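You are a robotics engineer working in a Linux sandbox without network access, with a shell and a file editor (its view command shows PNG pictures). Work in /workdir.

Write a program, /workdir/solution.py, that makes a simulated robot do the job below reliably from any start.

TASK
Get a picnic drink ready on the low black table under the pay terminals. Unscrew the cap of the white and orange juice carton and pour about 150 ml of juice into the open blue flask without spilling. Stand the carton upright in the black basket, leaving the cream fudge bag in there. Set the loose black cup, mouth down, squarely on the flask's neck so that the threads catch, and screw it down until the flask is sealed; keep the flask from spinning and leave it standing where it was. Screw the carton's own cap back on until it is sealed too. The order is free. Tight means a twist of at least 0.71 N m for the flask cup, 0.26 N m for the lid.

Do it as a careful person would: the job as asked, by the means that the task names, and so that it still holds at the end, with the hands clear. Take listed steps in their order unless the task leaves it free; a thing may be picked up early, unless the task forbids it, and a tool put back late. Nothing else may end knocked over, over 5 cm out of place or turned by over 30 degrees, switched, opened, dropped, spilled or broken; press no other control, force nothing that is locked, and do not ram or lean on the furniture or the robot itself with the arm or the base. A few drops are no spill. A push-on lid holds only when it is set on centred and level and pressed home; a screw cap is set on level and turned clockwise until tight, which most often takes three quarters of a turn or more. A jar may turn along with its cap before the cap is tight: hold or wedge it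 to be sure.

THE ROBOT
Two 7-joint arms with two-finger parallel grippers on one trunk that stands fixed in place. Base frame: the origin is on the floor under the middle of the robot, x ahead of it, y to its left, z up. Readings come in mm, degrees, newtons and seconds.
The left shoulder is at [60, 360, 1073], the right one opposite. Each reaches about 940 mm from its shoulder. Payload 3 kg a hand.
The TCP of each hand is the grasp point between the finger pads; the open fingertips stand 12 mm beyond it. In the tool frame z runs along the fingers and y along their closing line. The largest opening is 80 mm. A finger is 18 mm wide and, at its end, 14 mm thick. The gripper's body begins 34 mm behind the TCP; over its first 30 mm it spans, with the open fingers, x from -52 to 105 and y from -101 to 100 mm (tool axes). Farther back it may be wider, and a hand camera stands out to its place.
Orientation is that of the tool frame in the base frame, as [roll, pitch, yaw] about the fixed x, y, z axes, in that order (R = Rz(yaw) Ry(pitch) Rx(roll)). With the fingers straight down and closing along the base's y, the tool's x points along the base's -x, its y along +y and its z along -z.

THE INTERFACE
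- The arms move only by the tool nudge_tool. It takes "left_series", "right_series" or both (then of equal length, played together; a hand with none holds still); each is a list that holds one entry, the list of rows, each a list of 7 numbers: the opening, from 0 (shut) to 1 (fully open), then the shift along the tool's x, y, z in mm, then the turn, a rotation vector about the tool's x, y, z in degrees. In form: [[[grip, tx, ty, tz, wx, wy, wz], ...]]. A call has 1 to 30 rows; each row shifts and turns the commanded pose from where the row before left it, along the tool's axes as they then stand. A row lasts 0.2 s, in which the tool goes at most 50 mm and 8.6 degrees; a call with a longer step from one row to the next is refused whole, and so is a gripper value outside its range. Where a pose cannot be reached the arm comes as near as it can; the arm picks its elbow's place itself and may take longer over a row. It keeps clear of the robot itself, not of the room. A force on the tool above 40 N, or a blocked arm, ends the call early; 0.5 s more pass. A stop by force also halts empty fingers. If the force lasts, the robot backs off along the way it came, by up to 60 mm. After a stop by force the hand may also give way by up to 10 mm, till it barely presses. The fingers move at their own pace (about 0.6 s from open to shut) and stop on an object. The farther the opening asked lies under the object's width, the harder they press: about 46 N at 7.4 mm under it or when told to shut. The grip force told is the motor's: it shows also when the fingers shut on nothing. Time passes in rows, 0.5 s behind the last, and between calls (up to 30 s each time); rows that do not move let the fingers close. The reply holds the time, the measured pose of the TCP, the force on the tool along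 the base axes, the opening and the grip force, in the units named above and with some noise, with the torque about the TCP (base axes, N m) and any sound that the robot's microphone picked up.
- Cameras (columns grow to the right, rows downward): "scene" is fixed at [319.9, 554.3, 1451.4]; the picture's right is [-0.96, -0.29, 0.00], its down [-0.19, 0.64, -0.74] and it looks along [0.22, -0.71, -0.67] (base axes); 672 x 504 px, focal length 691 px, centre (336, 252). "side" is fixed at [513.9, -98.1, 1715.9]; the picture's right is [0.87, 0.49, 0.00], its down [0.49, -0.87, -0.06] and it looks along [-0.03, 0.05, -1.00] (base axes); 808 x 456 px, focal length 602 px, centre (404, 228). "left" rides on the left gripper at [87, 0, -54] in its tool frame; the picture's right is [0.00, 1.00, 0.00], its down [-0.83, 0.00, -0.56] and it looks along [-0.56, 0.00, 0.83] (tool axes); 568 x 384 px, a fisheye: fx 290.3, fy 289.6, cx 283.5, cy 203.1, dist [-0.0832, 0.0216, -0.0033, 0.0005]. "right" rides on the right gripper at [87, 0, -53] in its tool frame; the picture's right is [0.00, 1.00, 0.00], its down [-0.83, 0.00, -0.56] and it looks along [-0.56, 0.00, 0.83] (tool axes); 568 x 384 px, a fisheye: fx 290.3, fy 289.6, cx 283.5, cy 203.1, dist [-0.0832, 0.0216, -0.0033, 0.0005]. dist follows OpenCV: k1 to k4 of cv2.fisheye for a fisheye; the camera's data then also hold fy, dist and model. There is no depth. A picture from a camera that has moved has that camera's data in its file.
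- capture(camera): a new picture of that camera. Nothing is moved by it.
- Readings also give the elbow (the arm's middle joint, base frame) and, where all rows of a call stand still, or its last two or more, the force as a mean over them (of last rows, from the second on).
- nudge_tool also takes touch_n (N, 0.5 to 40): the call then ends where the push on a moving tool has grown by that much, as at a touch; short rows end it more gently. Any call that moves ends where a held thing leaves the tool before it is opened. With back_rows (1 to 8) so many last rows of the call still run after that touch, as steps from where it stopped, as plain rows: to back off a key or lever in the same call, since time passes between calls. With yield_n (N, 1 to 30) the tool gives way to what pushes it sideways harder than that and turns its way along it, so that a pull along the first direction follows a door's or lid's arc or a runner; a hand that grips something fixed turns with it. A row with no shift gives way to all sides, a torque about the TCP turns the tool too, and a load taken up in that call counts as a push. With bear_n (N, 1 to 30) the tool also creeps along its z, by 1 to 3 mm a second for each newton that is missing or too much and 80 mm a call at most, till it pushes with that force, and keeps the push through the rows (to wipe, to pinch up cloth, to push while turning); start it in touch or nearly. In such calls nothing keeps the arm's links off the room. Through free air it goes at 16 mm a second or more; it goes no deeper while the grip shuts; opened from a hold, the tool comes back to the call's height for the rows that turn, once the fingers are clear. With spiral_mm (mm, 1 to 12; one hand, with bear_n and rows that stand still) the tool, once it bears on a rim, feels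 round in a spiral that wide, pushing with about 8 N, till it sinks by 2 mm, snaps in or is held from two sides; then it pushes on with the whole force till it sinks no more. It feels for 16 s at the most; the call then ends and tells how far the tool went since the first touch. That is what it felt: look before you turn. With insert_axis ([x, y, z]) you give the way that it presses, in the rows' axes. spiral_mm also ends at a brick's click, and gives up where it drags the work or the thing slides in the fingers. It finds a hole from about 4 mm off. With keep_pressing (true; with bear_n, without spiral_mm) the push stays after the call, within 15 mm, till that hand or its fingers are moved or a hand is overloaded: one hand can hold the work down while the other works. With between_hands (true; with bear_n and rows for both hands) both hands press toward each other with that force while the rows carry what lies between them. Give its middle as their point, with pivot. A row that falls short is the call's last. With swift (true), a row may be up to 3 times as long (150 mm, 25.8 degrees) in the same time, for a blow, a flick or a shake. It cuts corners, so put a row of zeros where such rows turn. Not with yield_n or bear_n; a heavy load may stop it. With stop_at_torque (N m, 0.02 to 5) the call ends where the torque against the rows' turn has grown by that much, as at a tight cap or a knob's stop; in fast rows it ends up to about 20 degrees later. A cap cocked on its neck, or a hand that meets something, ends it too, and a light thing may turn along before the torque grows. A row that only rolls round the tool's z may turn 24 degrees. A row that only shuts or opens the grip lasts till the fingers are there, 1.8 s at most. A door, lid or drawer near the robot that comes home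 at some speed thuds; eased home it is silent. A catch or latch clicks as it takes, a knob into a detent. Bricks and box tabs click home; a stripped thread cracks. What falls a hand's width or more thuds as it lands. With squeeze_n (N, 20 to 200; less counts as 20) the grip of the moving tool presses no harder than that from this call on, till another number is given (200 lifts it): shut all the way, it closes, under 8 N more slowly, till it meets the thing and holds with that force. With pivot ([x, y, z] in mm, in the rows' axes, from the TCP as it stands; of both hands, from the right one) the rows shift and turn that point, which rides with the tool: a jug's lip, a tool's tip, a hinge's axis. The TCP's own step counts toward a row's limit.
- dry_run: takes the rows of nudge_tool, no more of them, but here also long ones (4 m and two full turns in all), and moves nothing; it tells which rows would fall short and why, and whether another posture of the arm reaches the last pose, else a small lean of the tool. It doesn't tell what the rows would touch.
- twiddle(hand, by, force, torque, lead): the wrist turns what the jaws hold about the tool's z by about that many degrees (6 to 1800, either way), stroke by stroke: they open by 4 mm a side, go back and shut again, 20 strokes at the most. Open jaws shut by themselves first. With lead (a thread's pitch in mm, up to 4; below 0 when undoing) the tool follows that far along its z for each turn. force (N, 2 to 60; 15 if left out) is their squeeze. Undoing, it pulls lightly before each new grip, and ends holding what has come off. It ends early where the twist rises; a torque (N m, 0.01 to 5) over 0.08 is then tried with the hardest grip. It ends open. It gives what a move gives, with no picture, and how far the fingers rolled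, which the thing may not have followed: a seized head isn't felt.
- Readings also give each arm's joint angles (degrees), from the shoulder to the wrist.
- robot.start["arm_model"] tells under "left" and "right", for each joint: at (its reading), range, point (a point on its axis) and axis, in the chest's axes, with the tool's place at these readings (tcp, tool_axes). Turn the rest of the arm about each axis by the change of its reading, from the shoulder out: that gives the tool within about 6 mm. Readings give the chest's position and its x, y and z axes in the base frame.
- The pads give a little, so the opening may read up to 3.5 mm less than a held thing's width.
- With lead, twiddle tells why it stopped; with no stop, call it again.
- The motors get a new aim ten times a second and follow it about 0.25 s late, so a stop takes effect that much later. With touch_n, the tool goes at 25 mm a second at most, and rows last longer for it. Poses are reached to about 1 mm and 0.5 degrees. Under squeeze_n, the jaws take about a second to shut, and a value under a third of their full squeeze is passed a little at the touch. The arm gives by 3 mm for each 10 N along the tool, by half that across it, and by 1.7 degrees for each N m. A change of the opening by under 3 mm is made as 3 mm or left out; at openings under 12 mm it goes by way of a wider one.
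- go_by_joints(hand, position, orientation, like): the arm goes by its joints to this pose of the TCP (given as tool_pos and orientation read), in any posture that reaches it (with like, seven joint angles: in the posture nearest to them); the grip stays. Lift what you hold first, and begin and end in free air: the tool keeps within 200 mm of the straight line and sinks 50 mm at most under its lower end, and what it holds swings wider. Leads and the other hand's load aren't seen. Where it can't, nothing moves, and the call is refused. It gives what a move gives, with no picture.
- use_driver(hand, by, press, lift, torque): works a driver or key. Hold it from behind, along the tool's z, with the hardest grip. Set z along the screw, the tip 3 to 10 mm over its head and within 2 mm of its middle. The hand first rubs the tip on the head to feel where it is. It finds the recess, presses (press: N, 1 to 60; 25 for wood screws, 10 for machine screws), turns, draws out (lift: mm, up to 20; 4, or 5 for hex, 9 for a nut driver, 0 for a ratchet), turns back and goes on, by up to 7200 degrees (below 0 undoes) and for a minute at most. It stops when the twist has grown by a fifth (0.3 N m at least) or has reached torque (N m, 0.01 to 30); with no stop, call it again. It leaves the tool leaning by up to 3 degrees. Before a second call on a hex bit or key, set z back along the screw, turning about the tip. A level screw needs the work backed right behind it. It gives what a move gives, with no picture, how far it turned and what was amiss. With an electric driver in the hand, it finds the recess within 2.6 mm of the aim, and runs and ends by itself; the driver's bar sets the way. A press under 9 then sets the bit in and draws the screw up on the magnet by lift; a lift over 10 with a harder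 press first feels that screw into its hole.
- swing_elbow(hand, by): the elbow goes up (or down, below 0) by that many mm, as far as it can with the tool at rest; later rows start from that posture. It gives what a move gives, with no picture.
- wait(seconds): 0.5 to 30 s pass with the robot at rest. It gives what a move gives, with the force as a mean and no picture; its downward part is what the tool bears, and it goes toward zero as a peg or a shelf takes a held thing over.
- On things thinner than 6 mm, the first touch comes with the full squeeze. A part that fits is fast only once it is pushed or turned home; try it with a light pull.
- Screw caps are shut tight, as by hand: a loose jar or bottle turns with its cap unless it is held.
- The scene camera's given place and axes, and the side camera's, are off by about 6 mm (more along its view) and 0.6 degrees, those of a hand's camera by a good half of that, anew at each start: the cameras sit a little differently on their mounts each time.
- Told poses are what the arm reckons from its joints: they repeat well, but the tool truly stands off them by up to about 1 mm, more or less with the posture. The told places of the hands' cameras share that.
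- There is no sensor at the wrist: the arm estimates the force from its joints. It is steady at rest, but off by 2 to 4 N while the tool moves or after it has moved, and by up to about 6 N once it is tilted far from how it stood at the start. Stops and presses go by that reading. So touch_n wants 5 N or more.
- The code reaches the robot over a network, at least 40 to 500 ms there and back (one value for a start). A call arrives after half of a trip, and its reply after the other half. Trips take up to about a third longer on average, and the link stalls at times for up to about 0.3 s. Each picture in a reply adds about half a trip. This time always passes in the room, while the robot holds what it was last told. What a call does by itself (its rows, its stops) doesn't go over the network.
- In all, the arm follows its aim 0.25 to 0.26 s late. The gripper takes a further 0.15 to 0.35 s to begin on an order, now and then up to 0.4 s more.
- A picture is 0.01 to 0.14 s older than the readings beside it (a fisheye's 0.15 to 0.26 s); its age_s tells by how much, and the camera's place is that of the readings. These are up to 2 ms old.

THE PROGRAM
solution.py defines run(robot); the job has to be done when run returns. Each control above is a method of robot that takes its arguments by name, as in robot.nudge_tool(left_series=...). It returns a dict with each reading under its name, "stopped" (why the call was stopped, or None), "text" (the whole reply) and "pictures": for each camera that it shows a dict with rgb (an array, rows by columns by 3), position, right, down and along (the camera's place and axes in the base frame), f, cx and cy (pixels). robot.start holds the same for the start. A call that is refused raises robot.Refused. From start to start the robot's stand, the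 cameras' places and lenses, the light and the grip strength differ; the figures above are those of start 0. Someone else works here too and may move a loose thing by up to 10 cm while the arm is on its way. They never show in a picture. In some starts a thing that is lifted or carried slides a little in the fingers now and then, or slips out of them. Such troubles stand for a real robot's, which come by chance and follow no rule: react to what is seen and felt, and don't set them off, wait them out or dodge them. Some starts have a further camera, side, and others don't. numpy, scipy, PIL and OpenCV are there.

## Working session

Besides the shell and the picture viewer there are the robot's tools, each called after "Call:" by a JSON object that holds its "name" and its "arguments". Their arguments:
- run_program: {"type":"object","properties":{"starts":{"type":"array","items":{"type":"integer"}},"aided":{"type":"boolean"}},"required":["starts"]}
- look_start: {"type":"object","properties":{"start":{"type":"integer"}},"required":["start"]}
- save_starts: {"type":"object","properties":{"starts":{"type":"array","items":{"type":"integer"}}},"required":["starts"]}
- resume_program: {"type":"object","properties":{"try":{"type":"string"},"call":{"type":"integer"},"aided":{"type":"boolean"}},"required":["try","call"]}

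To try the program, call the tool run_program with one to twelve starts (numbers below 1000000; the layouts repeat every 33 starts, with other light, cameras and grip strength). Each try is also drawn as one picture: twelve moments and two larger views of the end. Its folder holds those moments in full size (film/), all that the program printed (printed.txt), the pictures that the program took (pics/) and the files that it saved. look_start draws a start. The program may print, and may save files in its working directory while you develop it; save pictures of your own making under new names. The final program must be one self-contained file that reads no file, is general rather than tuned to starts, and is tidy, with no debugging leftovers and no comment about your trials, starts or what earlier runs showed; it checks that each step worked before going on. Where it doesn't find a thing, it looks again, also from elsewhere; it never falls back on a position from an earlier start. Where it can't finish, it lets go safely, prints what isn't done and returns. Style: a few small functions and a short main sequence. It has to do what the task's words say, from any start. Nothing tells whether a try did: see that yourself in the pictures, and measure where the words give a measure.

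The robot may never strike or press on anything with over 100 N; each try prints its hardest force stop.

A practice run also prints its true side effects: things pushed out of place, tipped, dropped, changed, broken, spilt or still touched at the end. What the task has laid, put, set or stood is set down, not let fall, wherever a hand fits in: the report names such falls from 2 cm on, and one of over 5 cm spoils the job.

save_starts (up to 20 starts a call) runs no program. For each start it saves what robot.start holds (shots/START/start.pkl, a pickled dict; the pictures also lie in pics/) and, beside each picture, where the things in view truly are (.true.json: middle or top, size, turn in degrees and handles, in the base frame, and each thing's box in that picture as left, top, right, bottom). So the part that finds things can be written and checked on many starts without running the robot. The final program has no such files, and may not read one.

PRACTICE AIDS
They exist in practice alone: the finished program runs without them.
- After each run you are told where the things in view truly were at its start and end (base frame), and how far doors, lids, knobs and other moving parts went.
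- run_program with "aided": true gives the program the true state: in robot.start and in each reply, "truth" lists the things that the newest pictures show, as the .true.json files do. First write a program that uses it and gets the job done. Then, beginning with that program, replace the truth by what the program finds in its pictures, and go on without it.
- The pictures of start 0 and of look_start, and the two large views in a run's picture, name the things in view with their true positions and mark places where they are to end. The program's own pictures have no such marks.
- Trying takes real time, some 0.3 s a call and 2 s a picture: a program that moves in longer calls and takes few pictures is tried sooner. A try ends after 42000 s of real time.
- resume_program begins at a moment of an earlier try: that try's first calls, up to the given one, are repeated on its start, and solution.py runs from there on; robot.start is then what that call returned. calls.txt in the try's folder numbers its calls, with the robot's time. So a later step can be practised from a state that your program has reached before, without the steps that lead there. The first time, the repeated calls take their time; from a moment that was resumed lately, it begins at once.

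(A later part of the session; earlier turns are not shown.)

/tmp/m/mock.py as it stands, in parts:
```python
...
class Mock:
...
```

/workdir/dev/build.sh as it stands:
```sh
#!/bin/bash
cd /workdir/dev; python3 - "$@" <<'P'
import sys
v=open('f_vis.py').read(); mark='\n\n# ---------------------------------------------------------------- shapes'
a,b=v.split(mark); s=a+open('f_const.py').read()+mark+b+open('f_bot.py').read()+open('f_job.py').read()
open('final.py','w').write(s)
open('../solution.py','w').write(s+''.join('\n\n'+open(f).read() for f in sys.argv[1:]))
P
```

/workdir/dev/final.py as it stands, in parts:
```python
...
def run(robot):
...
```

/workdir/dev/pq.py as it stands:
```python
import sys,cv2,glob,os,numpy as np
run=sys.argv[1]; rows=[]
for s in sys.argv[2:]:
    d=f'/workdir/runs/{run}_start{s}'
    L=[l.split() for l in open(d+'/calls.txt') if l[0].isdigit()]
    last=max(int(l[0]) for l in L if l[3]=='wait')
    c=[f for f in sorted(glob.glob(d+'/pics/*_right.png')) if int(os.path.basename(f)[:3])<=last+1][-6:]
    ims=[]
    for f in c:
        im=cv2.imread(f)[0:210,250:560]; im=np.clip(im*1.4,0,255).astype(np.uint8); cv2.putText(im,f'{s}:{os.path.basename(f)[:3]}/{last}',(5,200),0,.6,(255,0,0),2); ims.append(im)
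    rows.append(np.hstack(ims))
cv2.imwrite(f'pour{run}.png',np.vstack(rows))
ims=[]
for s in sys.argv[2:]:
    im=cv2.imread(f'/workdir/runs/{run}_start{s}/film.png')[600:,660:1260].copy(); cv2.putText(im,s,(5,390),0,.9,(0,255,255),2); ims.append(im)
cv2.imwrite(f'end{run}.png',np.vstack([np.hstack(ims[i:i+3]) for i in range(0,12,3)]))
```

```bash
cd /workdir; for s in 220 221 222; do echo == $s; ls runs/028_start$s; awk '/STEP seal_flask/{f=1} f' runs/028_start$s/log.txt | tail -32 | cut -c1-220; done
```

```text
== 220
c003_left.png
c004_right.png
c007_right.png
c009_right.png
c012_right.png
c016_left.png
c018_left.png
c023_left.png
c026_right.png
c030_left.png
c032_right.png
c034_right.png
c041_right.png
c048_right.png
c055_right.png
c062_right.png
c069_right.png
c076_right.png
c083_right.png
c090_right.png
c097_right.png
c104_right.png
c113_left.png
c115_left.png
c117_left.png
c121_right.png
c124_left.png
c126_right.png
c128_right.png
c130_right.png
c137_right.png
c143_left.png
c145_left.png
c147_left.png
c151_right.png
c153_left.png
c155_left.png
c158_right.png
c167_left.png
c169_left.png
c171_left.png
c173_left.png
c178_right.png
c183_right.png
c185_right.png
c189_right.png
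c191_right.png
c193_right.png
c195_right.png
c197_right.png
c204_right.png
c206_right.png
c212_left.png
c214_left.png
calls.txt
film
film.png
log.txt
pics
printed.txt
shots.pkl
solution.py
#238 t=428.0 w=5948 l nudge_tool {'left_series': 1} -> [621.3, -88.8, 807.0] tilt 20.0 gw 79.9 gf 0.0 F [-0.5, -1.0, -0.8] Mz -0.09 0.39 
#239 t=430.3 w=5953 l nudge_tool {'left_series': 8} -> [616.0, -88.8, 804.0] tilt 19.9 gw 79.9 gf 0.1 F [0.4, -0.8, 0.2] Mz -0.03 0.36 
#240 t=432.1 w=5957 l nudge_tool {'left_series': 1, 'squeeze_n': 200} -> [616.4, -88.7, 804.0] tilt 19.9 gw 71.5 gf 58.4 F [0.6, -1.7, 1.1] Mz 0.02 0.32 
#241 t=435.1 w=5966 l nudge_tool {'left_series': 12, 'stop_at_torque': 0.55} -> [621.0, -89.0, 803.8] tilt 19.9 gw 71.5 gf 59.0 F [-0.5, -1.3, -0.4] Mz -0.09 0.35 
#242 t=436.4 w=5970 l nudge_tool {'left_series': 1} -> [621.1, -89.0, 803.8] tilt 19.9 gw 79.9 gf 0.1 F [-1.3, -0.5, -0.8] Mz -0.1 0.43 
#243 t=438.7 w=5977 l nudge_tool {'left_series': 8} -> [616.0, -89.4, 804.6] tilt 20.1 gw 79.9 gf 0.0 F [0.6, -1.2, -0.4] Mz -0.05 0.46 
#244 t=440.5 w=5982 l nudge_tool {'left_series': 1, 'squeeze_n': 200} -> [616.4, -89.2, 804.7] tilt 20.1 gw 72.0 gf 58.4 F [1.0, -1.0, -0.4] Mz -0.07 0.44 
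#245 t=444.6 w=5996 l nudge_tool {'left_series': 12, 'stop_at_torque': 0.55} -> [620.3, -89.2, 804.6] tilt 20.1 gw 72.0 gf 58.9 F [-0.9, -1.3, 0.1] Mz -0.02 0.4 STOP stopped in row 12 (left hand): the torque grew by the 
   TEXT  ... ow: [258.0, -103.0, 1107.0] | left joints allow a turn about the tool's z of: [260.0, -70.0] | chest position: [0.1, 0.1, 1072.9] | chest axes: [[1.0, 0.0, 0.0], [0.0, 1.0, 0.0], [0.0, 0.0, 1.0]] | stopped i
#246 t=445.4 w=5999 l nudge_tool {'left_series': 1} -> [620.9, -89.4, 804.3] tilt 20.1 gw 72.0 gf 59.3 F [-1.3, -1.3, 1.2] Mz 0.15 0.1 
#247 t=446.7 w=6002 l nudge_tool {'left_series': 1} -> [620.9, -89.4, 804.2] tilt 20.1 gw 79.9 gf 0.1 F [-0.9, -0.8, -0.2] Mz -0.1 0.23 
#248 t=448.8 w=6007 l nudge_tool {'left_series': 7} -> [616.5, -88.7, 805.1] tilt 20.1 gw 79.9 gf 0.0 F [-0.6, -1.1, 1.5] Mz 0.04 0.19 
#249 t=450.6 w=6011 l nudge_tool {'left_series': 1, 'squeeze_n': 200} -> [616.2, -88.8, 805.0] tilt 20.1 gw 72.5 gf 58.9 F [-0.9, -0.8, 1.4] Mz 0.02 0.17 
#250 t=452.1 w=6016 l nudge_tool {'left_series': 12, 'stop_at_torque': 0.55} -> [617.3, -88.5, 804.9] tilt 20.1 gw 72.5 gf 58.7 F [-1.3, -0.8, 1.1] Mz -0.06 0.39 STOP stopped in row 3 (left hand): the torque grew by the 
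   TEXT  ... 59.2, -102.7, 1106.1] | left joints allow a turn about the tool's z of: [240.0, -90.0] | chest position: [0.1, 0.1, 1072.9] | chest axes: [[1.0, 0.0, 0.0001], [0.0, 1.0, 0.0], [-0.0001, 0.0, 1.0]] | stopped 
#251 t=453.0 w=6018 l nudge_tool {'left_series': 1} -> [617.6, -88.6, 804.9] tilt 20.1 gw 72.5 gf 59.0 F [-1.3, -1.5, 0.8] Mz 0.39 0.01 
#252 t=453.8 w=6021 l nudge_tool {'left_series': 1} -> [617.6, -88.8, 804.8] tilt 20.0 gw 72.5 gf 58.8 F [-0.4, -4.3, 0.1] Mz 0.77 -0.45 
#253 t=454.7 w=6024 l nudge_tool {'left_series': 1} -> [618.2, -89.1, 804.8] tilt 20.0 gw 72.5 gf 58.8 F [-2.8, -2.0, 0.6] Mz 0.99 -0.5 
#254 t=455.6 w=6027 l nudge_tool {'left_series': 1} -> [618.1, -88.7, 804.7] tilt 19.9 gw 72.5 gf 58.9 F [-0.7, -3.2, 1.2] Mz 1.05 -0.64 
#255 t=456.4 w=6030 l nudge_tool {'left_series': 1} -> [618.4, -88.9, 804.7] tilt 20.0 gw 72.5 gf 58.5 F [0.3, -1.3, 0.4] Mz 0.92 -0.71 
#256 t=457.3 w=6033 l nudge_tool {'left_series': 1} -> [618.3, -88.7, 804.7] tilt 19.9 gw 72.5 gf 59.1 F [-0.6, -2.3, -0.1] Mz 1.12 -0.88 
#257 t=458.2 w=6035 l nudge_tool {'left_series': 1} -> [619.2, -89.0, 804.7] tilt 20.0 gw 72.5 gf 58.9 F [-1.6, -1.6, 0.3] Mz 1.28 -0.91 
#258 t=459.1 w=6038 l nudge_tool {'left_series': 1} -> [619.5, -88.7, 804.7] tilt 20.0 gw 72.5 gf 58.5 F [-1.2, -2.5, 1.3] Mz 1.34 -1.07 
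#259 t=459.9 w=6041 l nudge_tool {'left_series': 1} -> [619.3, -88.5, 804.7] tilt 20.0 gw 72.5 gf 59.3 F [0.1, -3.6, 1.2] Mz 1.22 -1.08 
#260 t=460.8 w=6044 l nudge_tool {'left_series': 1} -> [619.7, -88.9, 805.0] tilt 20.0 gw 72.5 gf 59.0 F [-1.6, -4.1, -1.1] Mz 1.35 -1.13 
#261 t=461.7 w=6046 l nudge_tool {'left_series': 1} -> [619.8, -88.8, 804.9] tilt 20.0 gw 72.5 gf 59.4 F [-0.3, -2.9, 0.8] Mz 1.25 -1.16 
#262 t=462.5 w=6049 l nudge_tool {'left_series': 1} -> [620.2, -89.0, 804.9] tilt 20.0 gw 72.5 gf 58.9 F [-2.1, -2.4, 1.8] Mz 1.65 -1.45 
   TURNED 371.25
#263 t=463.8 w=6052 l nudge_tool {'left_series': 1} -> [619.5, -88.2, 804.5] tilt 20.1 gw 79.9 gf 0.0 F [-0.8, 0.4, 0.8] Mz 0.03 0.16 
#264 t=465.7 w=6058 l nudge_tool {'left_series': 6} -> [643.4, -7.2, 835.5] tilt 20.0 gw 79.9 gf 0.0 F [-1.1, -0.4, -0.7] Mz -0.04 0.16 
#265 t=466.7 w=6061 r nudge_tool {'right_series': 1} -> [610.4, -94.0, 656.0] tilt 0.0 gw 79.9 gf 0.1 F [-1.8, -2.2, 0.6] Mz -0.05 0.18 
#266 t=469.6 w=6064 r nudge_tool {'right_series': 11} -> [506.0, -80.8, 755.8] tilt 0.0 gw 79.9 gf 0.1 F [-1.3, -3.3, -0.8] Mz -0.06 0.25 
== 221
c003_left.png
c004_right.png
c007_right.png
c009_right.png
c012_right.png
c016_left.png
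c018_left.png
c023_left.png
c026_right.png
c030_left.png
c032_right.png
c034_right.png
c041_right.png
c048_right.png
c055_right.png
c062_right.png
c069_right.png
c076_right.png
c083_right.png
c090_right.png
c097_right.png
c104_right.png
c111_left.png
c113_left.png
c115_left.png
c119_right.png
c122_left.png
c124_right.png
c126_right.png
c133_right.png
c139_left.png
c141_left.png
c143_left.png
c147_right.png
c149_left.png
c151_left.png
c154_right.png
c160_left.png
c162_left.png
c165_right.png
c174_left.png
c176_left.png
c178_left.png
c180_left.png
c186_right.png
c191_right.png
c193_right.png
c197_right.png
c199_right.png
c201_right.png
c203_right.png
c205_right.png
c212_right.png
c214_right.png
c220_left.png
c222_left.png
calls.txt
film
film.png
log.txt
pics
printed.txt
shots.pkl
solution.py
#244 t=450.5 w=6255 l nudge_tool {'left_series': 1, 'squeeze_n': 200} -> [615.5, -136.2, 806.3] tilt 20.0 gw 72.5 gf 56.5 F [-1.7, -0.3, 1.0] Mz 0.18 0.52 
#245 t=453.5 w=6263 l nudge_tool {'left_series': 12, 'stop_at_torque': 0.55} -> [620.5, -136.7, 805.7] tilt 20.1 gw 72.5 gf 56.8 F [0.1, 1.1, 4.4] Mz 0.29 0.48 
#246 t=455.6 w=6268 l nudge_tool {'left_series': 1} -> [620.5, -136.7, 805.6] tilt 20.1 gw 80.0 gf 0.1 F [-1.1, 0.5, 0.0] Mz 0.19 0.51 
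#247 t=457.9 w=6274 l nudge_tool {'left_series': 8} -> [614.9, -136.5, 805.0] tilt 19.9 gw 80.0 gf 0.1 F [-0.7, 0.7, 0.6] Mz 0.06 0.4 
#248 t=459.6 w=6278 l nudge_tool {'left_series': 1, 'squeeze_n': 200} -> [615.1, -136.3, 805.2] tilt 19.9 gw 72.1 gf 57.3 F [-0.3, 0.5, 0.5] Mz 0.14 0.36 
#249 t=462.7 w=6287 l nudge_tool {'left_series': 12, 'stop_at_torque': 0.55} -> [620.5, -136.8, 804.8] tilt 20.1 gw 72.1 gf 57.2 F [2.4, 0.3, 3.7] Mz 0.28 0.26 
#250 t=464.8 w=6292 l nudge_tool {'left_series': 1} -> [620.6, -136.6, 804.7] tilt 20.0 gw 80.0 gf 0.1 F [-1.5, 0.3, 0.9] Mz 0.29 0.5 
#251 t=467.0 w=6298 l nudge_tool {'left_series': 8} -> [614.7, -136.5, 803.8] tilt 19.9 gw 80.0 gf 0.0 F [-1.0, 1.6, -0.1] Mz 0.09 0.54 
#252 t=468.8 w=6302 l nudge_tool {'left_series': 1, 'squeeze_n': 200} -> [614.9, -136.1, 803.9] tilt 19.9 gw 71.2 gf 57.1 F [0.9, 1.4, 0.8] Mz 0.01 0.53 
#253 t=472.2 w=6313 l nudge_tool {'left_series': 12, 'stop_at_torque': 0.55} -> [619.5, -136.2, 803.5] tilt 20.0 gw 71.2 gf 56.6 F [0.4, 0.1, 2.3] Mz 0.03 0.56 STOP stopped in row 12 (left hand): the torque grew by the a
   TEXT  ... w: [264.9, -107.9, 1109.9] | left joints allow a turn about the tool's z of: [260.0, -70.0] | chest position: [0.1, -0.0, 1072.9] | chest axes: [[1.0, 0.0, 0.0], [0.0, 1.0, 0.0], [0.0, 0.0, 1.0]] | stopped i
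#254 t=473.0 w=6316 l nudge_tool {'left_series': 1} -> [619.9, -136.6, 803.4] tilt 19.9 gw 71.2 gf 56.8 F [0.6, -2.0, 1.4] Mz 0.45 0.15 
#255 t=474.3 w=6319 l nudge_tool {'left_series': 1} -> [619.4, -136.3, 803.5] tilt 19.9 gw 80.0 gf 0.0 F [-0.7, 0.0, 0.5] Mz 0.13 0.29 
#256 t=476.5 w=6324 l nudge_tool {'left_series': 8} -> [615.6, -136.3, 804.0] tilt 20.1 gw 80.0 gf 0.0 F [-0.8, 1.1, 1.3] Mz -0.02 0.33 
#257 t=478.3 w=6329 l nudge_tool {'left_series': 1, 'squeeze_n': 200} -> [615.4, -136.5, 804.2] tilt 20.1 gw 72.5 gf 56.8 F [-0.7, 1.0, 1.4] Mz -0.02 0.34 
#258 t=479.4 w=6332 l nudge_tool {'left_series': 12, 'stop_at_torque': 0.55} -> [616.1, -135.8, 804.5] tilt 20.1 gw 72.5 gf 56.6 F [0.4, 1.3, 0.8] Mz -0.56 1.06 STOP stopped in row 3 (left hand): the torque grew by the a
   TEXT  ... 09.0, 1110.0] | left joints allow a turn about the tool's z of: [250.0, -100.0] | chest position: [0.3, 0.1, 1072.9] | chest axes: [[1.0, 0.0, -0.0001], [0.0, 1.0, -0.0001], [0.0001, 0.0001, 1.0]] | stopped 
#259 t=480.2 w=6334 l nudge_tool {'left_series': 1} -> [616.0, -136.1, 804.5] tilt 20.1 gw 72.5 gf 56.5 F [-0.8, 1.4, 1.0] Mz 0.11 0.49 
#260 t=481.0 w=6337 l nudge_tool {'left_series': 1} -> [616.4, -136.2, 804.5] tilt 20.1 gw 72.5 gf 56.9 F [-2.1, -0.3, 0.4] Mz 0.74 -0.09 
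#261 t=481.9 w=6339 l nudge_tool {'left_series': 1} -> [616.2, -136.1, 804.4] tilt 20.0 gw 72.5 gf 56.4 F [-0.5, -0.6, -0.3] Mz 0.77 -0.15 
#262 t=482.7 w=6341 l nudge_tool {'left_series': 1} -> [616.5, -136.1, 804.4] tilt 20.0 gw 72.5 gf 56.6 F [-0.7, -1.3, 0.3] Mz 0.97 -0.37 
#263 t=483.6 w=6343 l nudge_tool {'left_series': 1} -> [617.0, -135.9, 804.2] tilt 20.0 gw 72.5 gf 57.0 F [-0.5, -0.2, 0.8] Mz 1.02 -0.44 
#264 t=484.4 w=6346 l nudge_tool {'left_series': 1} -> [617.2, -135.8, 804.2] tilt 20.0 gw 72.5 gf 56.9 F [-0.6, -1.5, 1.6] Mz 1.08 -0.5 
#265 t=485.5 w=6348 l nudge_tool {'left_series': 1} -> [617.4, -135.9, 804.1] tilt 20.0 gw 72.5 gf 56.8 F [0.6, -0.7, 0.2] Mz 1.1 -0.64 
#266 t=486.3 w=6350 l nudge_tool {'left_series': 1} -> [617.5, -136.0, 804.1] tilt 20.0 gw 72.5 gf 57.4 F [-0.9, -1.3, 1.7] Mz 1.34 -0.77 
#267 t=487.2 w=6353 l nudge_tool {'left_series': 1} -> [617.7, -136.0, 804.2] tilt 20.0 gw 72.5 gf 56.8 F [-1.2, -0.9, 2.0] Mz 1.42 -0.76 
#268 t=488.0 w=6356 l nudge_tool {'left_series': 1} -> [618.0, -136.0, 804.2] tilt 20.0 gw 72.5 gf 56.8 F [-1.2, -0.4, 1.4] Mz 1.5 -0.91 
   TURNED 362.67
#269 t=489.5 w=6360 l nudge_tool {'left_series': 1} -> [617.2, -136.2, 803.3] tilt 20.0 gw 80.0 gf 0.1 F [-1.1, 0.4, 2.3] Mz 0.18 0.45 
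#270 t=491.3 w=6365 l nudge_tool {'left_series': 6} -> [627.5, -52.0, 835.4] tilt 20.0 gw 80.0 gf 0.0 F [-1.2, 0.9, 1.1] Mz 0.25 0.44 
#271 t=492.4 w=6368 r nudge_tool {'right_series': 1} -> [610.4, -143.1, 655.9] tilt 0.1 gw 80.0 gf 0.2 F [3.1, -5.4, -2.4] Mz 0.25 0.43 
#272 t=495.2 w=6372 r nudge_tool {'right_series': 11} -> [506.3, -130.0, 756.7] tilt 0.1 gw 80.0 gf 0.1 F [3.7, -6.3, -3.0] Mz 0.25 0.55 
== 222
c003_left.png
c004_right.png
c007_right.png
c009_right.png
c012_right.png
c016_left.png
c018_left.png
c023_left.png
c026_right.png
c030_left.png
c032_right.png
c034_right.png
c041_right.png
c048_right.png
c055_right.png
c062_right.png
c069_right.png
c076_right.png
c083_right.png
c090_right.png
c097_right.png
c104_right.png
c111_right.png
c117_left.png
c119_left.png
c121_left.png
c125_right.png
c128_left.png
c130_right.png
c132_right.png
c139_right.png
c145_left.png
c147_left.png
c149_left.png
c153_right.png
c155_left.png
c157_left.png
c160_right.png
c169_left.png
c171_left.png
c173_left.png
c175_left.png
c180_right.png
c185_right.png
c187_right.png
c191_right.png
c193_right.png
c195_right.png
c197_right.png
c199_right.png
c206_right.png
c208_right.png
c214_left.png
c216_left.png
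calls.txt
film
film.png
log.txt
pics
printed.txt
shots.pkl
solution.py
#237 t=388.8 w=5617 l nudge_tool {'left_series': 8} -> [616.2, -92.1, 804.1] tilt 20.0 gw 79.9 gf 0.1 F [-2.8, -2.0, -0.4] Mz 0.06 0.31 
#238 t=390.5 w=5621 l nudge_tool {'left_series': 1, 'squeeze_n': 200} -> [616.5, -92.0, 804.1] tilt 20.0 gw 72.5 gf 54.8 F [-2.5, -1.9, -0.5] Mz 0.1 0.33 
#239 t=395.1 w=5636 l nudge_tool {'left_series': 12, 'stop_at_torque': 0.55} -> [620.4, -92.2, 803.6] tilt 20.0 gw 72.5 gf 54.9 F [-6.3, -1.1, 4.9] Mz 0.23 0.56 
#240 t=396.2 w=5639 l nudge_tool {'left_series': 1} -> [620.3, -92.1, 803.5] tilt 20.0 gw 79.9 gf 0.1 F [-5.0, -2.0, 1.4] Mz 0.21 0.61 
#241 t=398.4 w=5645 l nudge_tool {'left_series': 8} -> [616.3, -91.2, 804.2] tilt 20.0 gw 79.9 gf 0.1 F [-3.0, -3.0, -0.4] Mz 0.14 0.52 
#242 t=399.9 w=5649 l nudge_tool {'left_series': 1, 'squeeze_n': 200} -> [616.4, -91.2, 804.2] tilt 20.0 gw 71.8 gf 55.1 F [-2.8, -3.1, -0.4] Mz 0.16 0.53 
#243 t=402.9 w=5659 l nudge_tool {'left_series': 12, 'stop_at_torque': 0.55} -> [620.7, -91.4, 803.7] tilt 19.9 gw 71.8 gf 55.2 F [-3.8, -2.0, 4.5] Mz 0.12 0.32 
#244 t=404.5 w=5663 l nudge_tool {'left_series': 1} -> [620.6, -91.2, 803.6] tilt 19.9 gw 79.9 gf 0.2 F [-3.0, -2.1, 1.2] Mz 0.07 0.44 
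#245 t=406.7 w=5669 l nudge_tool {'left_series': 8} -> [616.2, -91.5, 804.1] tilt 20.2 gw 79.9 gf 0.0 F [-1.8, -0.9, 0.3] Mz 0.13 0.42 
#246 t=408.4 w=5673 l nudge_tool {'left_series': 1, 'squeeze_n': 200} -> [616.3, -91.5, 804.0] tilt 20.2 gw 71.8 gf 55.5 F [-2.0, -0.5, 0.2] Mz 0.16 0.46 
#247 t=411.6 w=5682 l nudge_tool {'left_series': 12, 'stop_at_torque': 0.55} -> [620.4, -92.0, 803.6] tilt 20.2 gw 71.8 gf 55.2 F [-3.4, -3.2, 1.7] Mz 0.13 0.43 STOP stopped in row 12 (left hand): the torque grew by the 
   TEXT  ... .0, -103.0, 1104.9] | left joints allow a turn about the tool's z of: [260.0, -70.0] | chest position: [-0.2, 0.2, 1072.9] | chest axes: [[1.0, 0.0, 0.0001], [0.0, 1.0, 0.0], [-0.0001, 0.0, 1.0]] | stopped i
#248 t=412.6 w=5685 l nudge_tool {'left_series': 1} -> [620.4, -91.9, 803.3] tilt 20.2 gw 79.9 gf 0.0 F [-3.6, -3.3, 0.1] Mz 0.21 0.39 
#249 t=414.9 w=5690 l nudge_tool {'left_series': 8} -> [616.6, -91.7, 803.6] tilt 19.9 gw 79.9 gf 0.1 F [-2.9, -2.6, -2.1] Mz 0.25 0.45 
#250 t=416.5 w=5694 l nudge_tool {'left_series': 1, 'squeeze_n': 200} -> [616.7, -91.6, 803.6] tilt 20.0 gw 72.5 gf 54.7 F [-3.2, -2.2, -2.4] Mz 0.24 0.39 
#251 t=417.5 w=5697 l nudge_tool {'left_series': 12, 'stop_at_torque': 0.55} -> [617.6, -91.5, 803.7] tilt 20.0 gw 72.5 gf 54.7 F [-2.7, -2.3, -0.9] Mz -0.33 0.98 STOP stopped in row 3 (left hand): the torque grew by the
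   TEXT  ... 03.0, 1104.9] | left joints allow a turn about the tool's z of: [240.0, -100.0] | chest position: [0.1, 0.3, 1072.9] | chest axes: [[1.0, 0.0, -0.0002], [0.0, 1.0, -0.0001], [0.0002, 0.0001, 1.0]] | stopped 
#252 t=418.3 w=5699 l nudge_tool {'left_series': 1} -> [617.4, -91.6, 803.6] tilt 19.9 gw 72.5 gf 54.2 F [-4.1, -2.5, -1.2] Mz 0.37 0.72 
#253 t=419.1 w=5702 l nudge_tool {'left_series': 1} -> [617.8, -91.8, 803.7] tilt 19.9 gw 72.5 gf 55.0 F [-5.0, -2.2, 0.7] Mz 0.8 0.31 
#254 t=420.0 w=5705 l nudge_tool {'left_series': 1} -> [618.1, -91.8, 803.7] tilt 19.9 gw 72.5 gf 54.5 F [-3.5, -2.6, -0.6] Mz 1.0 -0.3 
#255 t=420.8 w=5707 l nudge_tool {'left_series': 1} -> [617.7, -91.7, 803.6] tilt 19.9 gw 72.5 gf 54.7 F [-3.0, -2.9, 0.5] Mz 1.0 -0.36 
#256 t=421.6 w=5710 l nudge_tool {'left_series': 1} -> [618.0, -91.7, 803.6] tilt 19.8 gw 72.5 gf 55.6 F [-3.2, -3.4, 1.2] Mz 1.09 -0.43 
#257 t=422.4 w=5712 l nudge_tool {'left_series': 1} -> [618.9, -91.8, 803.8] tilt 19.8 gw 72.5 gf 55.2 F [-3.7, -3.5, 1.6] Mz 1.17 -0.62 
#258 t=423.1 w=5715 l nudge_tool {'left_series': 1} -> [618.5, -91.7, 803.8] tilt 19.8 gw 72.5 gf 54.4 F [-2.7, -3.6, 2.2] Mz 1.21 -0.76 
#259 t=423.9 w=5717 l nudge_tool {'left_series': 1} -> [618.6, -91.8, 803.7] tilt 19.8 gw 72.5 gf 55.1 F [-3.4, -3.4, 1.6] Mz 1.36 -0.84 
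#260 t=424.7 w=5720 l nudge_tool {'left_series': 1} -> [619.1, -91.8, 803.8] tilt 19.8 gw 72.5 gf 54.7 F [-4.5, -3.5, 1.7] Mz 1.36 -0.79 
#261 t=425.6 w=5723 l nudge_tool {'left_series': 1} -> [619.2, -91.9, 803.7] tilt 19.8 gw 72.5 gf 54.9 F [-3.7, -3.8, 1.4] Mz 1.75 -0.85 
   TURNED 364.65
#262 t=426.8 w=5726 l nudge_tool {'left_series': 1} -> [619.2, -91.4, 803.8] tilt 19.8 gw 79.9 gf 0.1 F [-2.9, -2.1, 0.5] Mz 0.19 0.44 
#263 t=428.6 w=5731 l nudge_tool {'left_series': 6} -> [629.6, -8.1, 834.8] tilt 19.8 gw 79.9 gf 0.0 F [-2.0, -2.9, 0.5] Mz 0.15 0.36 
#264 t=429.7 w=5733 r nudge_tool {'right_series': 1} -> [610.7, -95.2, 653.6] tilt 0.1 gw 79.9 gf 0.2 F [-0.9, -2.4, 2.1] Mz 0.16 0.38 
#265 t=432.5 w=5737 r nudge_tool {'right_series': 11} -> [506.6, -81.9, 754.1] tilt 0.2 gw 79.9 gf 0.0 F [-0.9, -2.7, 1.7] Mz 0.08 0.31 
```

```bash
cd /workdir/dev; python3 pq.py 028 212 213 214 215 216 217 218 219 220 221 222 223; ./build.sh; cmp final.py ../solution.py && cmp final.py old/final_027.py && echo same; python3 -W ignore -c "import mock,numpy as np,final as S; m=mock.Mock(400,.2,10,1.5,0,np.random.default_rng(0)); S.run(m)"; cat f_vis.py
```

```text
same
Poured about 150 ml.
Done: the juice is in the flask, the carton is in the basket, and both are sealed.
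"""Pour juice from a carton into a flask, close both, and stand the carton in a basket.

Things are found by fitting their outlines to the pictures of the two hand cameras.
Lengths are in mm, angles in degrees, and a pose is a 4 x 4 matrix in the base frame.
A thing's own frame lies in the middle of its foot, with z up.
"""
import itertools

import cv2
import numpy as np
from numpy.linalg import inv, norm
from scipy.spatial.transform import Rotation

X, Y, Z = np.eye(3)

LID_SEAT = 225          # of the shut lid, over the carton's foot
CUP_SEAT = 202          # of the loose cup on the neck, over the flask's foot
BORE, BOTTOM = 32, 12   # the flask's inner radius and the height of its inner bottom


# ---------------------------------------------------------------- poses

def frame(place=(0, 0, 0), turn=(0, 0, 0)):
    """A pose from a place and a rotation vector."""
    T = np.eye(4)
    T[:3, :3] = Rotation.from_rotvec(np.array(turn, float), degrees=True).as_matrix()
    T[:3, 3] = place
    return T


def unframe(T):
    return np.r_[T[:3, 3], Rotation.from_matrix(T[:3, :3]).as_rotvec(degrees=True)]


def carry(T, points):
    return points @ T[:3, :3].T + T[:3, 3]


def heading(direction):
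    return np.degrees(np.arctan2(direction[1], direction[0]))


def grid(*axes):
    return np.array(list(itertools.product(*axes)), float)


def box(half, step):
    """A grid of shifts, so far to either side along each axis."""
    return grid(*(step * np.arange(-round(h / step), round(h / step) + 1) for h in half))


def around(T, half, step, turns=(0,)):
    return [frame(shift) @ T @ frame(turn=angle * Z) for shift in box(half, step) for angle in turns]


def aim(azimuth, dip, back=0, up=0, left=0, roll=0):
    """A tool pose that points this way with the camera on top, placed so far from the origin."""
    level = frame(turn=180 * (X + Z) / np.sqrt(2))
    return frame(turn=azimuth * Z) @ frame((-back, left, up), dip * Y) @ level @ frame(turn=roll * Z)


# ---------------------------------------------------------------- shapes
# A shape takes the eye's place in the thing's frame and lists the edges seen from there as
# (points, colour channel, sign, faintest step). Edges run clockwise round what they bound;
# the sign is 1 where the inside is higher in that channel, -1 where lower, 0 for either.

def edge(corners, count):
    """So many points along a polyline, each with a second one just ahead of it."""
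    corners = np.asarray(corners, float)
    ends = np.r_[0, np.cumsum(norm(np.diff(corners, axis=0), axis=1))]
    at = (np.arange(count)[:, None] + [0.5, 0.6]) * ends[-1] / count
    return np.stack([np.interp(at, ends, c) for c in corners.T], axis=-1)


def arc(radius, z, start=0, end=-360):
    angle = np.radians(np.linspace(start, end, 49))
    return np.c_[radius * np.cos(angle), radius * np.sin(angle), np.full(49, z)]


def outline(cloud, eye, count):
    """The outline of a convex body."""
    rays = cloud - eye
    axis = rays.mean(0) / norm(rays.mean(0))
    right = np.cross(axis, [0.3, 0.5, 0.8])
    flat = rays @ np.c_[right, np.cross(axis, right)] / np.maximum(rays @ axis, 1)[:, None]
    hull = cv2.convexHull(flat.astype(np.float32), returnPoints=False)[:, 0]
    return edge(cloud[np.r_[hull, hull[0]]], count)


def sleeve(radius, low, high, eye):
    """The borders of the near half of an upright tube: left, top, right and foot."""
    half = np.degrees(np.arccos(radius / max(norm(eye[:2]), radius + 1)))
    top = arc(radius, high, heading(eye) - half, heading(eye) + half)
    foot = top[::-1] + (low - high) * Z
    return [foot[-1], top[0]], top, [top[-1], foot[0]], foot


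def placed(shape, T):
    return lambda eye: [(carry(T, points), *rest) for points, *rest in shape(carry(inv(T), eye))]


LID_BODY = np.r_[arc(13.3, 0), arc(13.3, 7.8), arc(11.9, 10.8)]
CUP_BODY = np.r_[arc(37.3, 0), arc(33.8, 60.4), arc(29.7, 65.3)]
CARTON_BODY = grid((-35, 35), np.linspace(-35, 35, 8), np.linspace(0, 222, 24))


def lid_shape(eye):
    return [(outline(LID_BODY, eye, 60), 'yellow', 1, 8)]


def cup_shape(eye):
    return [(outline(CUP_BODY, eye, 120), 'light', 0, 3)]


def carton_shape(eye):
    """The orange top with the flap that faces the eye, and the white body's two sides."""
    top = np.r_[grid((-32.3, 32.3), (-32.4, 32.4), [221.2]), grid((-35.5, 35.5), (-29.7, 29.7), [220.1])]
    if abs(eye[0]) > 40:
        top = np.r_[top, [[35 * np.sign(eye[0]), 0, 188.8]]]
    posts = grid((-31.6, 31.6), (-33.3, 33.3), [0])
    leftward = np.cross(posts - eye, eye)[:, 2] / norm((posts - eye)[:, :2], axis=1)
    return [(outline(top, eye, 120), 'orange', 1, 9),
            (edge(posts[leftward.argmax()] + np.outer([150, 200], Z), 16), 'light', 1, 8),
            (edge(posts[leftward.argmin()] + np.outer([200, 150], Z), 16), 'light', 1, 8)]


def capped_shape(eye):
    return carton_shape(eye) + placed(lid_shape, frame(LID_SEAT * Z))(eye)


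def spout_shape(eye):
    """The open carton from above."""
    facing = heading(eye)
    return carton_shape(eye) + [(edge(arc(15.9, 223, facing + 109, facing - 109), 40), 'orange', -1, 8),
                                (edge(arc(10.9, 233.3, facing + 237, facing + 123), 16), 'orange', -1, 8),
                                (edge(arc(9, 233.3), 36), 'light', -1, 4)]


def body_shape(eye):
    """The flask below its neck."""
    left, _, right, foot = sleeve(37.7, 13, 182, eye)
    return [(edge(border, count), 'blue', 1, 5) for border, count in ((left, 36), (right, 36), (foot, 24))]


def flask_shape(eye):
    neck = sleeve(27.1, 205, 255.6, eye)[:3]
    return body_shape(eye) + [(edge(border, 24), 'blue', 1, 5) for border in neck]


def mouth_shape(eye):
    """The flask's mouth from close by: the far and the near lip, and the sides of the neck."""
    facing = heading(eye)
    left, _, right, _ = sleeve(27.9, 205, 250, eye)
    return [(edge(arc(22.4, 251.9, facing + 265, facing + 95), 40), 'light', -1, 8),
            (edge(arc(25.9, 253.5, facing + 250, facing + 110), 24), 'light', 1, 8),
            (edge(arc(24.2, 253.2, facing + 70, facing - 70), 30), 'light', -1, 5),
            (edge(left, 16), 'blue', 1, 5), (edge(right, 16), 'blue', 1, 5)]


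def juice_shape(eye):
    """The juice's surface from above: a dark mirror inside the wetted wall."""
    return [(edge(arc(BORE, 0), 120), 'blue', 1, 5)]


def cupped_shape(eye):
    return body_shape(eye) + placed(cup_shape, frame(CUP_SEAT * Z))(eye)


def basket_shape(eye):
    """The outer and the inner edge of the rim."""
    def rim(radius):
        corners = [arc(radius, 83, -90 * k, -90 * k - 90) + [98.6 * a, 36.1 * b, 0]
                   for k, (a, b) in enumerate(((1, -1), (-1, -1), (-1, 1), (1, 1)))]
        return edge(np.concatenate(corners + corners[:1])[:-48], 120)
    return [(rim(32.2), 'light', 0, 2), (rim(22.6), 'light', -1, 2)]


def finger_shape(opening):
    """The edges of a hand's own fingers, in the tool's frame."""
    lines = (([(8.3, 9.2, 9), (8.3, 9.2, -5)], -1, 14), ([(8.3, 14.8, 9), (8.3, 14.8, -5)], 1, 14),
             ([(8.3, 9.5, 10.3), (8.3, 13.5, 10.3)], 1, 4), ([(8.3, 1, 10.3), (8.3, 8, 10.3)], 0, 7),
             ([(8.3, 16.7, -6.3), (8.3, 26.6, -21)], 1, 16), ([(7.3, 8.6, -5), (-8.7, 8.4, -5)], -1, 14))
    edges = [(edge(((np.array(ends) + opening / 2 * Y) * [1, side, 1])[::side], count), 'light', sign, 4)
             for side in (1, -1) for ends, sign, count in lines]
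    return lambda eye: edges


# ---------------------------------------------------------------- pictures

class View:
    """A hand camera's picture, with the camera's pose and a few colour channels."""

    def __init__(self, picture, mend=np.eye(4)):
        told = np.eye(4)
        told[:3] = np.c_[picture['right'], picture['down'], picture['along'], picture['position']]
        self.pose = told @ mend
        self.dist = picture['dist']
        self.focal = np.array([picture['f'], picture['fy']])
        self.centre = np.array([picture['cx'], picture['cy']])
        r, g, b = cv2.split(cv2.GaussianBlur(picture['rgb'].astype(np.float32), (0, 0), 0.7))
        rows, cols = np.indices(r.shape)
        clear = np.hypot(cols - self.centre[0], rows - self.centre[1]) < r.shape[1] / 2 - 6
        self.channel = dict(light=60 * np.log(r + g + b + 30), blue=b - (r + g) / 2, orange=r - g, yellow=g - b,
                            clear=np.pad(clear[4:-4, 4:-4], 4).astype(np.float32))

    def project(self, points):
        p, k = carry(inv(self.pose), points), self.dist
        off = np.hypot(p[..., 0], p[..., 1]) + 1e-9
        angle = np.arctan2(off, p[..., 2])
        a = np.minimum(angle, 1.4) ** 2
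        scale = angle * (1 + a * (k[0] + a * (k[1] + a * (k[2] + a * k[3])))) / off
        return p[..., :2] * scale[..., None] * self.focal + self.centre

    def trace(self, edges):
        """Where edge points fall in the picture, and their outward normals there."""
        px = self.project(edges)
        way = px[..., 1, :] - px[..., 0, :]
        return px[..., 0, :], way[..., ::-1] * [1, -1] / (norm(way, axis=-1, keepdims=True) + 1e-12)

    def sample(self, channel, px, blur=0):
        image = cv2.GaussianBlur(self.channel[channel], (0, 0), blur) if blur else self.channel[channel]
        flat = px.reshape(len(px), -1, 2).astype(np.float32)
        return cv2.remap(image, flat, None, cv2.INTER_LINEAR, borderMode=cv2.BORDER_REPLICATE).reshape(px.shape[:-1])

    def hide(self, cloud):
        """Leave out the part of the picture that a convex body covers."""
        cv2.fillConvexPoly(self.channel['clear'], cv2.convexHull(self.project(cloud).astype(np.int32)), 0)

    def edges(self, shape, T):
        return placed(shape, T)(self.pose[:3, 3])


def search(views, shape, T, shifts, blur):
    """The best of these shifts of a shape's pose: its score and the pose."""
    shifts = shifts @ T[:3, :3].T
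    total, count, whole = 0, 0, 0
    for view in views:
        for points, channel, sign, faint in view.edges(shape, T):
            px, normal = view.trace(points[::3] + shifts[:, None, None])
            along = normal[..., ::-1] * [1, -1]
            around = px[:, :, None] + blur * np.stack([-normal, normal, -along, along], axis=2)
            inner, outer, behind, ahead = view.sample(channel, around, blur / 2).transpose(2, 0, 1)
            step = (sign * (inner - outer) if sign else abs(inner - outer)) - abs(ahead - behind)
            clear = view.sample('clear', px)
            total += (np.tanh(step / (3 * faint)) * clear).sum(1)
            count += clear.sum(1)
            whole += px.shape[1]
    score = total / (count + 0.2 * whole)
    return score.max(), frame(shifts[score.argmax()]) @ T


def match(view, points, channel, sign, faint, reach):
    """The picture's edge next to each point: where it is, its normal and how distinct it is."""
    px, normal = view.trace(points)
    out = np.arange(-reach - 1, reach + 1.1, 0.5)
    values = view.sample(channel, px[:, None] + normal[:, None] * out[:, None])
    steps = values[:, :-2] - values[:, 2:]
    steps = np.maximum(sign * steps, 0) if sign else abs(steps)
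    before, here, after = steps[:, :-2], steps[:, 1:-1], steps[:, 2:]
    merit = (here >= before) * (here >= after) * np.sqrt(here) / (1 + (out[2:-2] / reach) ** 2)
    best = np.arange(len(px)), merit.argmax(1)
    a, b, c = before[best], here[best], after[best]
    offset = out[2:-2][best[1]] + 0.25 * np.clip((a - c) / np.minimum(a - 2 * b + c, -1e-6), -1, 1)
    clear = view.sample('clear', px) > 0.5
    return px + normal * offset[:, None], normal, clear * (merit[best] > 0) * b ** 2 / (b ** 2 + faint ** 2), clear


def fit(views, shape, guess, spread):
    """Fit a pose that lies about spread (shift, turn) from the guess: its support and the pose.

    The support is the share of the edges in sight that the pictures bear out."""
    def pose(x):
        return guess @ frame(*np.split(x * spread, 2))

    x = np.zeros(6)
    for reach in (6, 4, 3, 2, 2):
        pieces = [(view, piece) for view in views for piece in view.edges(shape, pose(x))]
        target, normal, weight, clear = map(np.concatenate, zip(*(match(v, *piece, reach) for v, piece in pieces)))

        def misses(dx):
            change = pose(x + dx) @ inv(pose(x))
            px = np.concatenate([view.project(carry(change, piece[0][:, 0])) for view, piece in pieces])
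            return ((px - target) * normal).sum(1)

        dx = np.zeros(6)
        miss = misses(dx)
        slope = np.stack([(misses(1e-3 * d) - miss) / 1e-3 for d in np.eye(6)], axis=1)
        for width in np.geomspace(reach, reach / 3, 6):
            w = weight / (1 + ((miss + slope @ dx) / width) ** 2) ** 2 / 3
            dx = -np.linalg.solve(slope.T * w @ slope + np.eye(6), slope.T * w @ miss + x)
        x = x + dx
    found = (weight > 0.4) & (abs(miss + slope @ dx) < 1.2)
    return found.sum() / max(clear.sum(), 0.25 * len(clear) / len(views)), pose(x)


def locate(views, shape, guesses, extent, step, spread):
    """Search so far around each guess, from coarse to fine: the best support and its pose."""
    def pixels(T, length):
        return max(length * v.focal[0] / norm(v.edges(shape, T)[0][0][:, 0].mean(0) - v.pose[:3, 3]) for v in views)

    def scan(T, half, step):
        return search(views, shape, T, box(half, step), np.clip(0.6 * pixels(T, step), 1.5, 12))

    def refine(T, step):
        while pixels(T, step) > 3.5:
            T, step = scan(T, np.minimum(extent, step), step / 3)[1], step / 3
        return fit(views, shape, T, spread)

    ranked = sorted((scan(T, extent, step) for T in guesses), key=lambda found: -found[0])
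    return max((refine(T, step) for _, T in ranked[:4]), key=lambda found: found[0])


def likelier(near, wide):
    """The fit where a thing was, unless a wider search has found a clearly better one."""
    return near if near[0] > wide[0] - 0.12 else wide


def calibrate(picture, tool, opening):
    """How a hand's camera sits off its told pose, from where it sees its own fingers."""
    view = View(picture)
    fingers = placed(finger_shape(opening), inv(view.pose) @ tool)
    support, pose = locate([view], fingers, [view.pose], (10, 10, 10), 2, (4, 4, 4, 0.35, 0.35, 0.35))
    return support, inv(pose) @ view.pose
```

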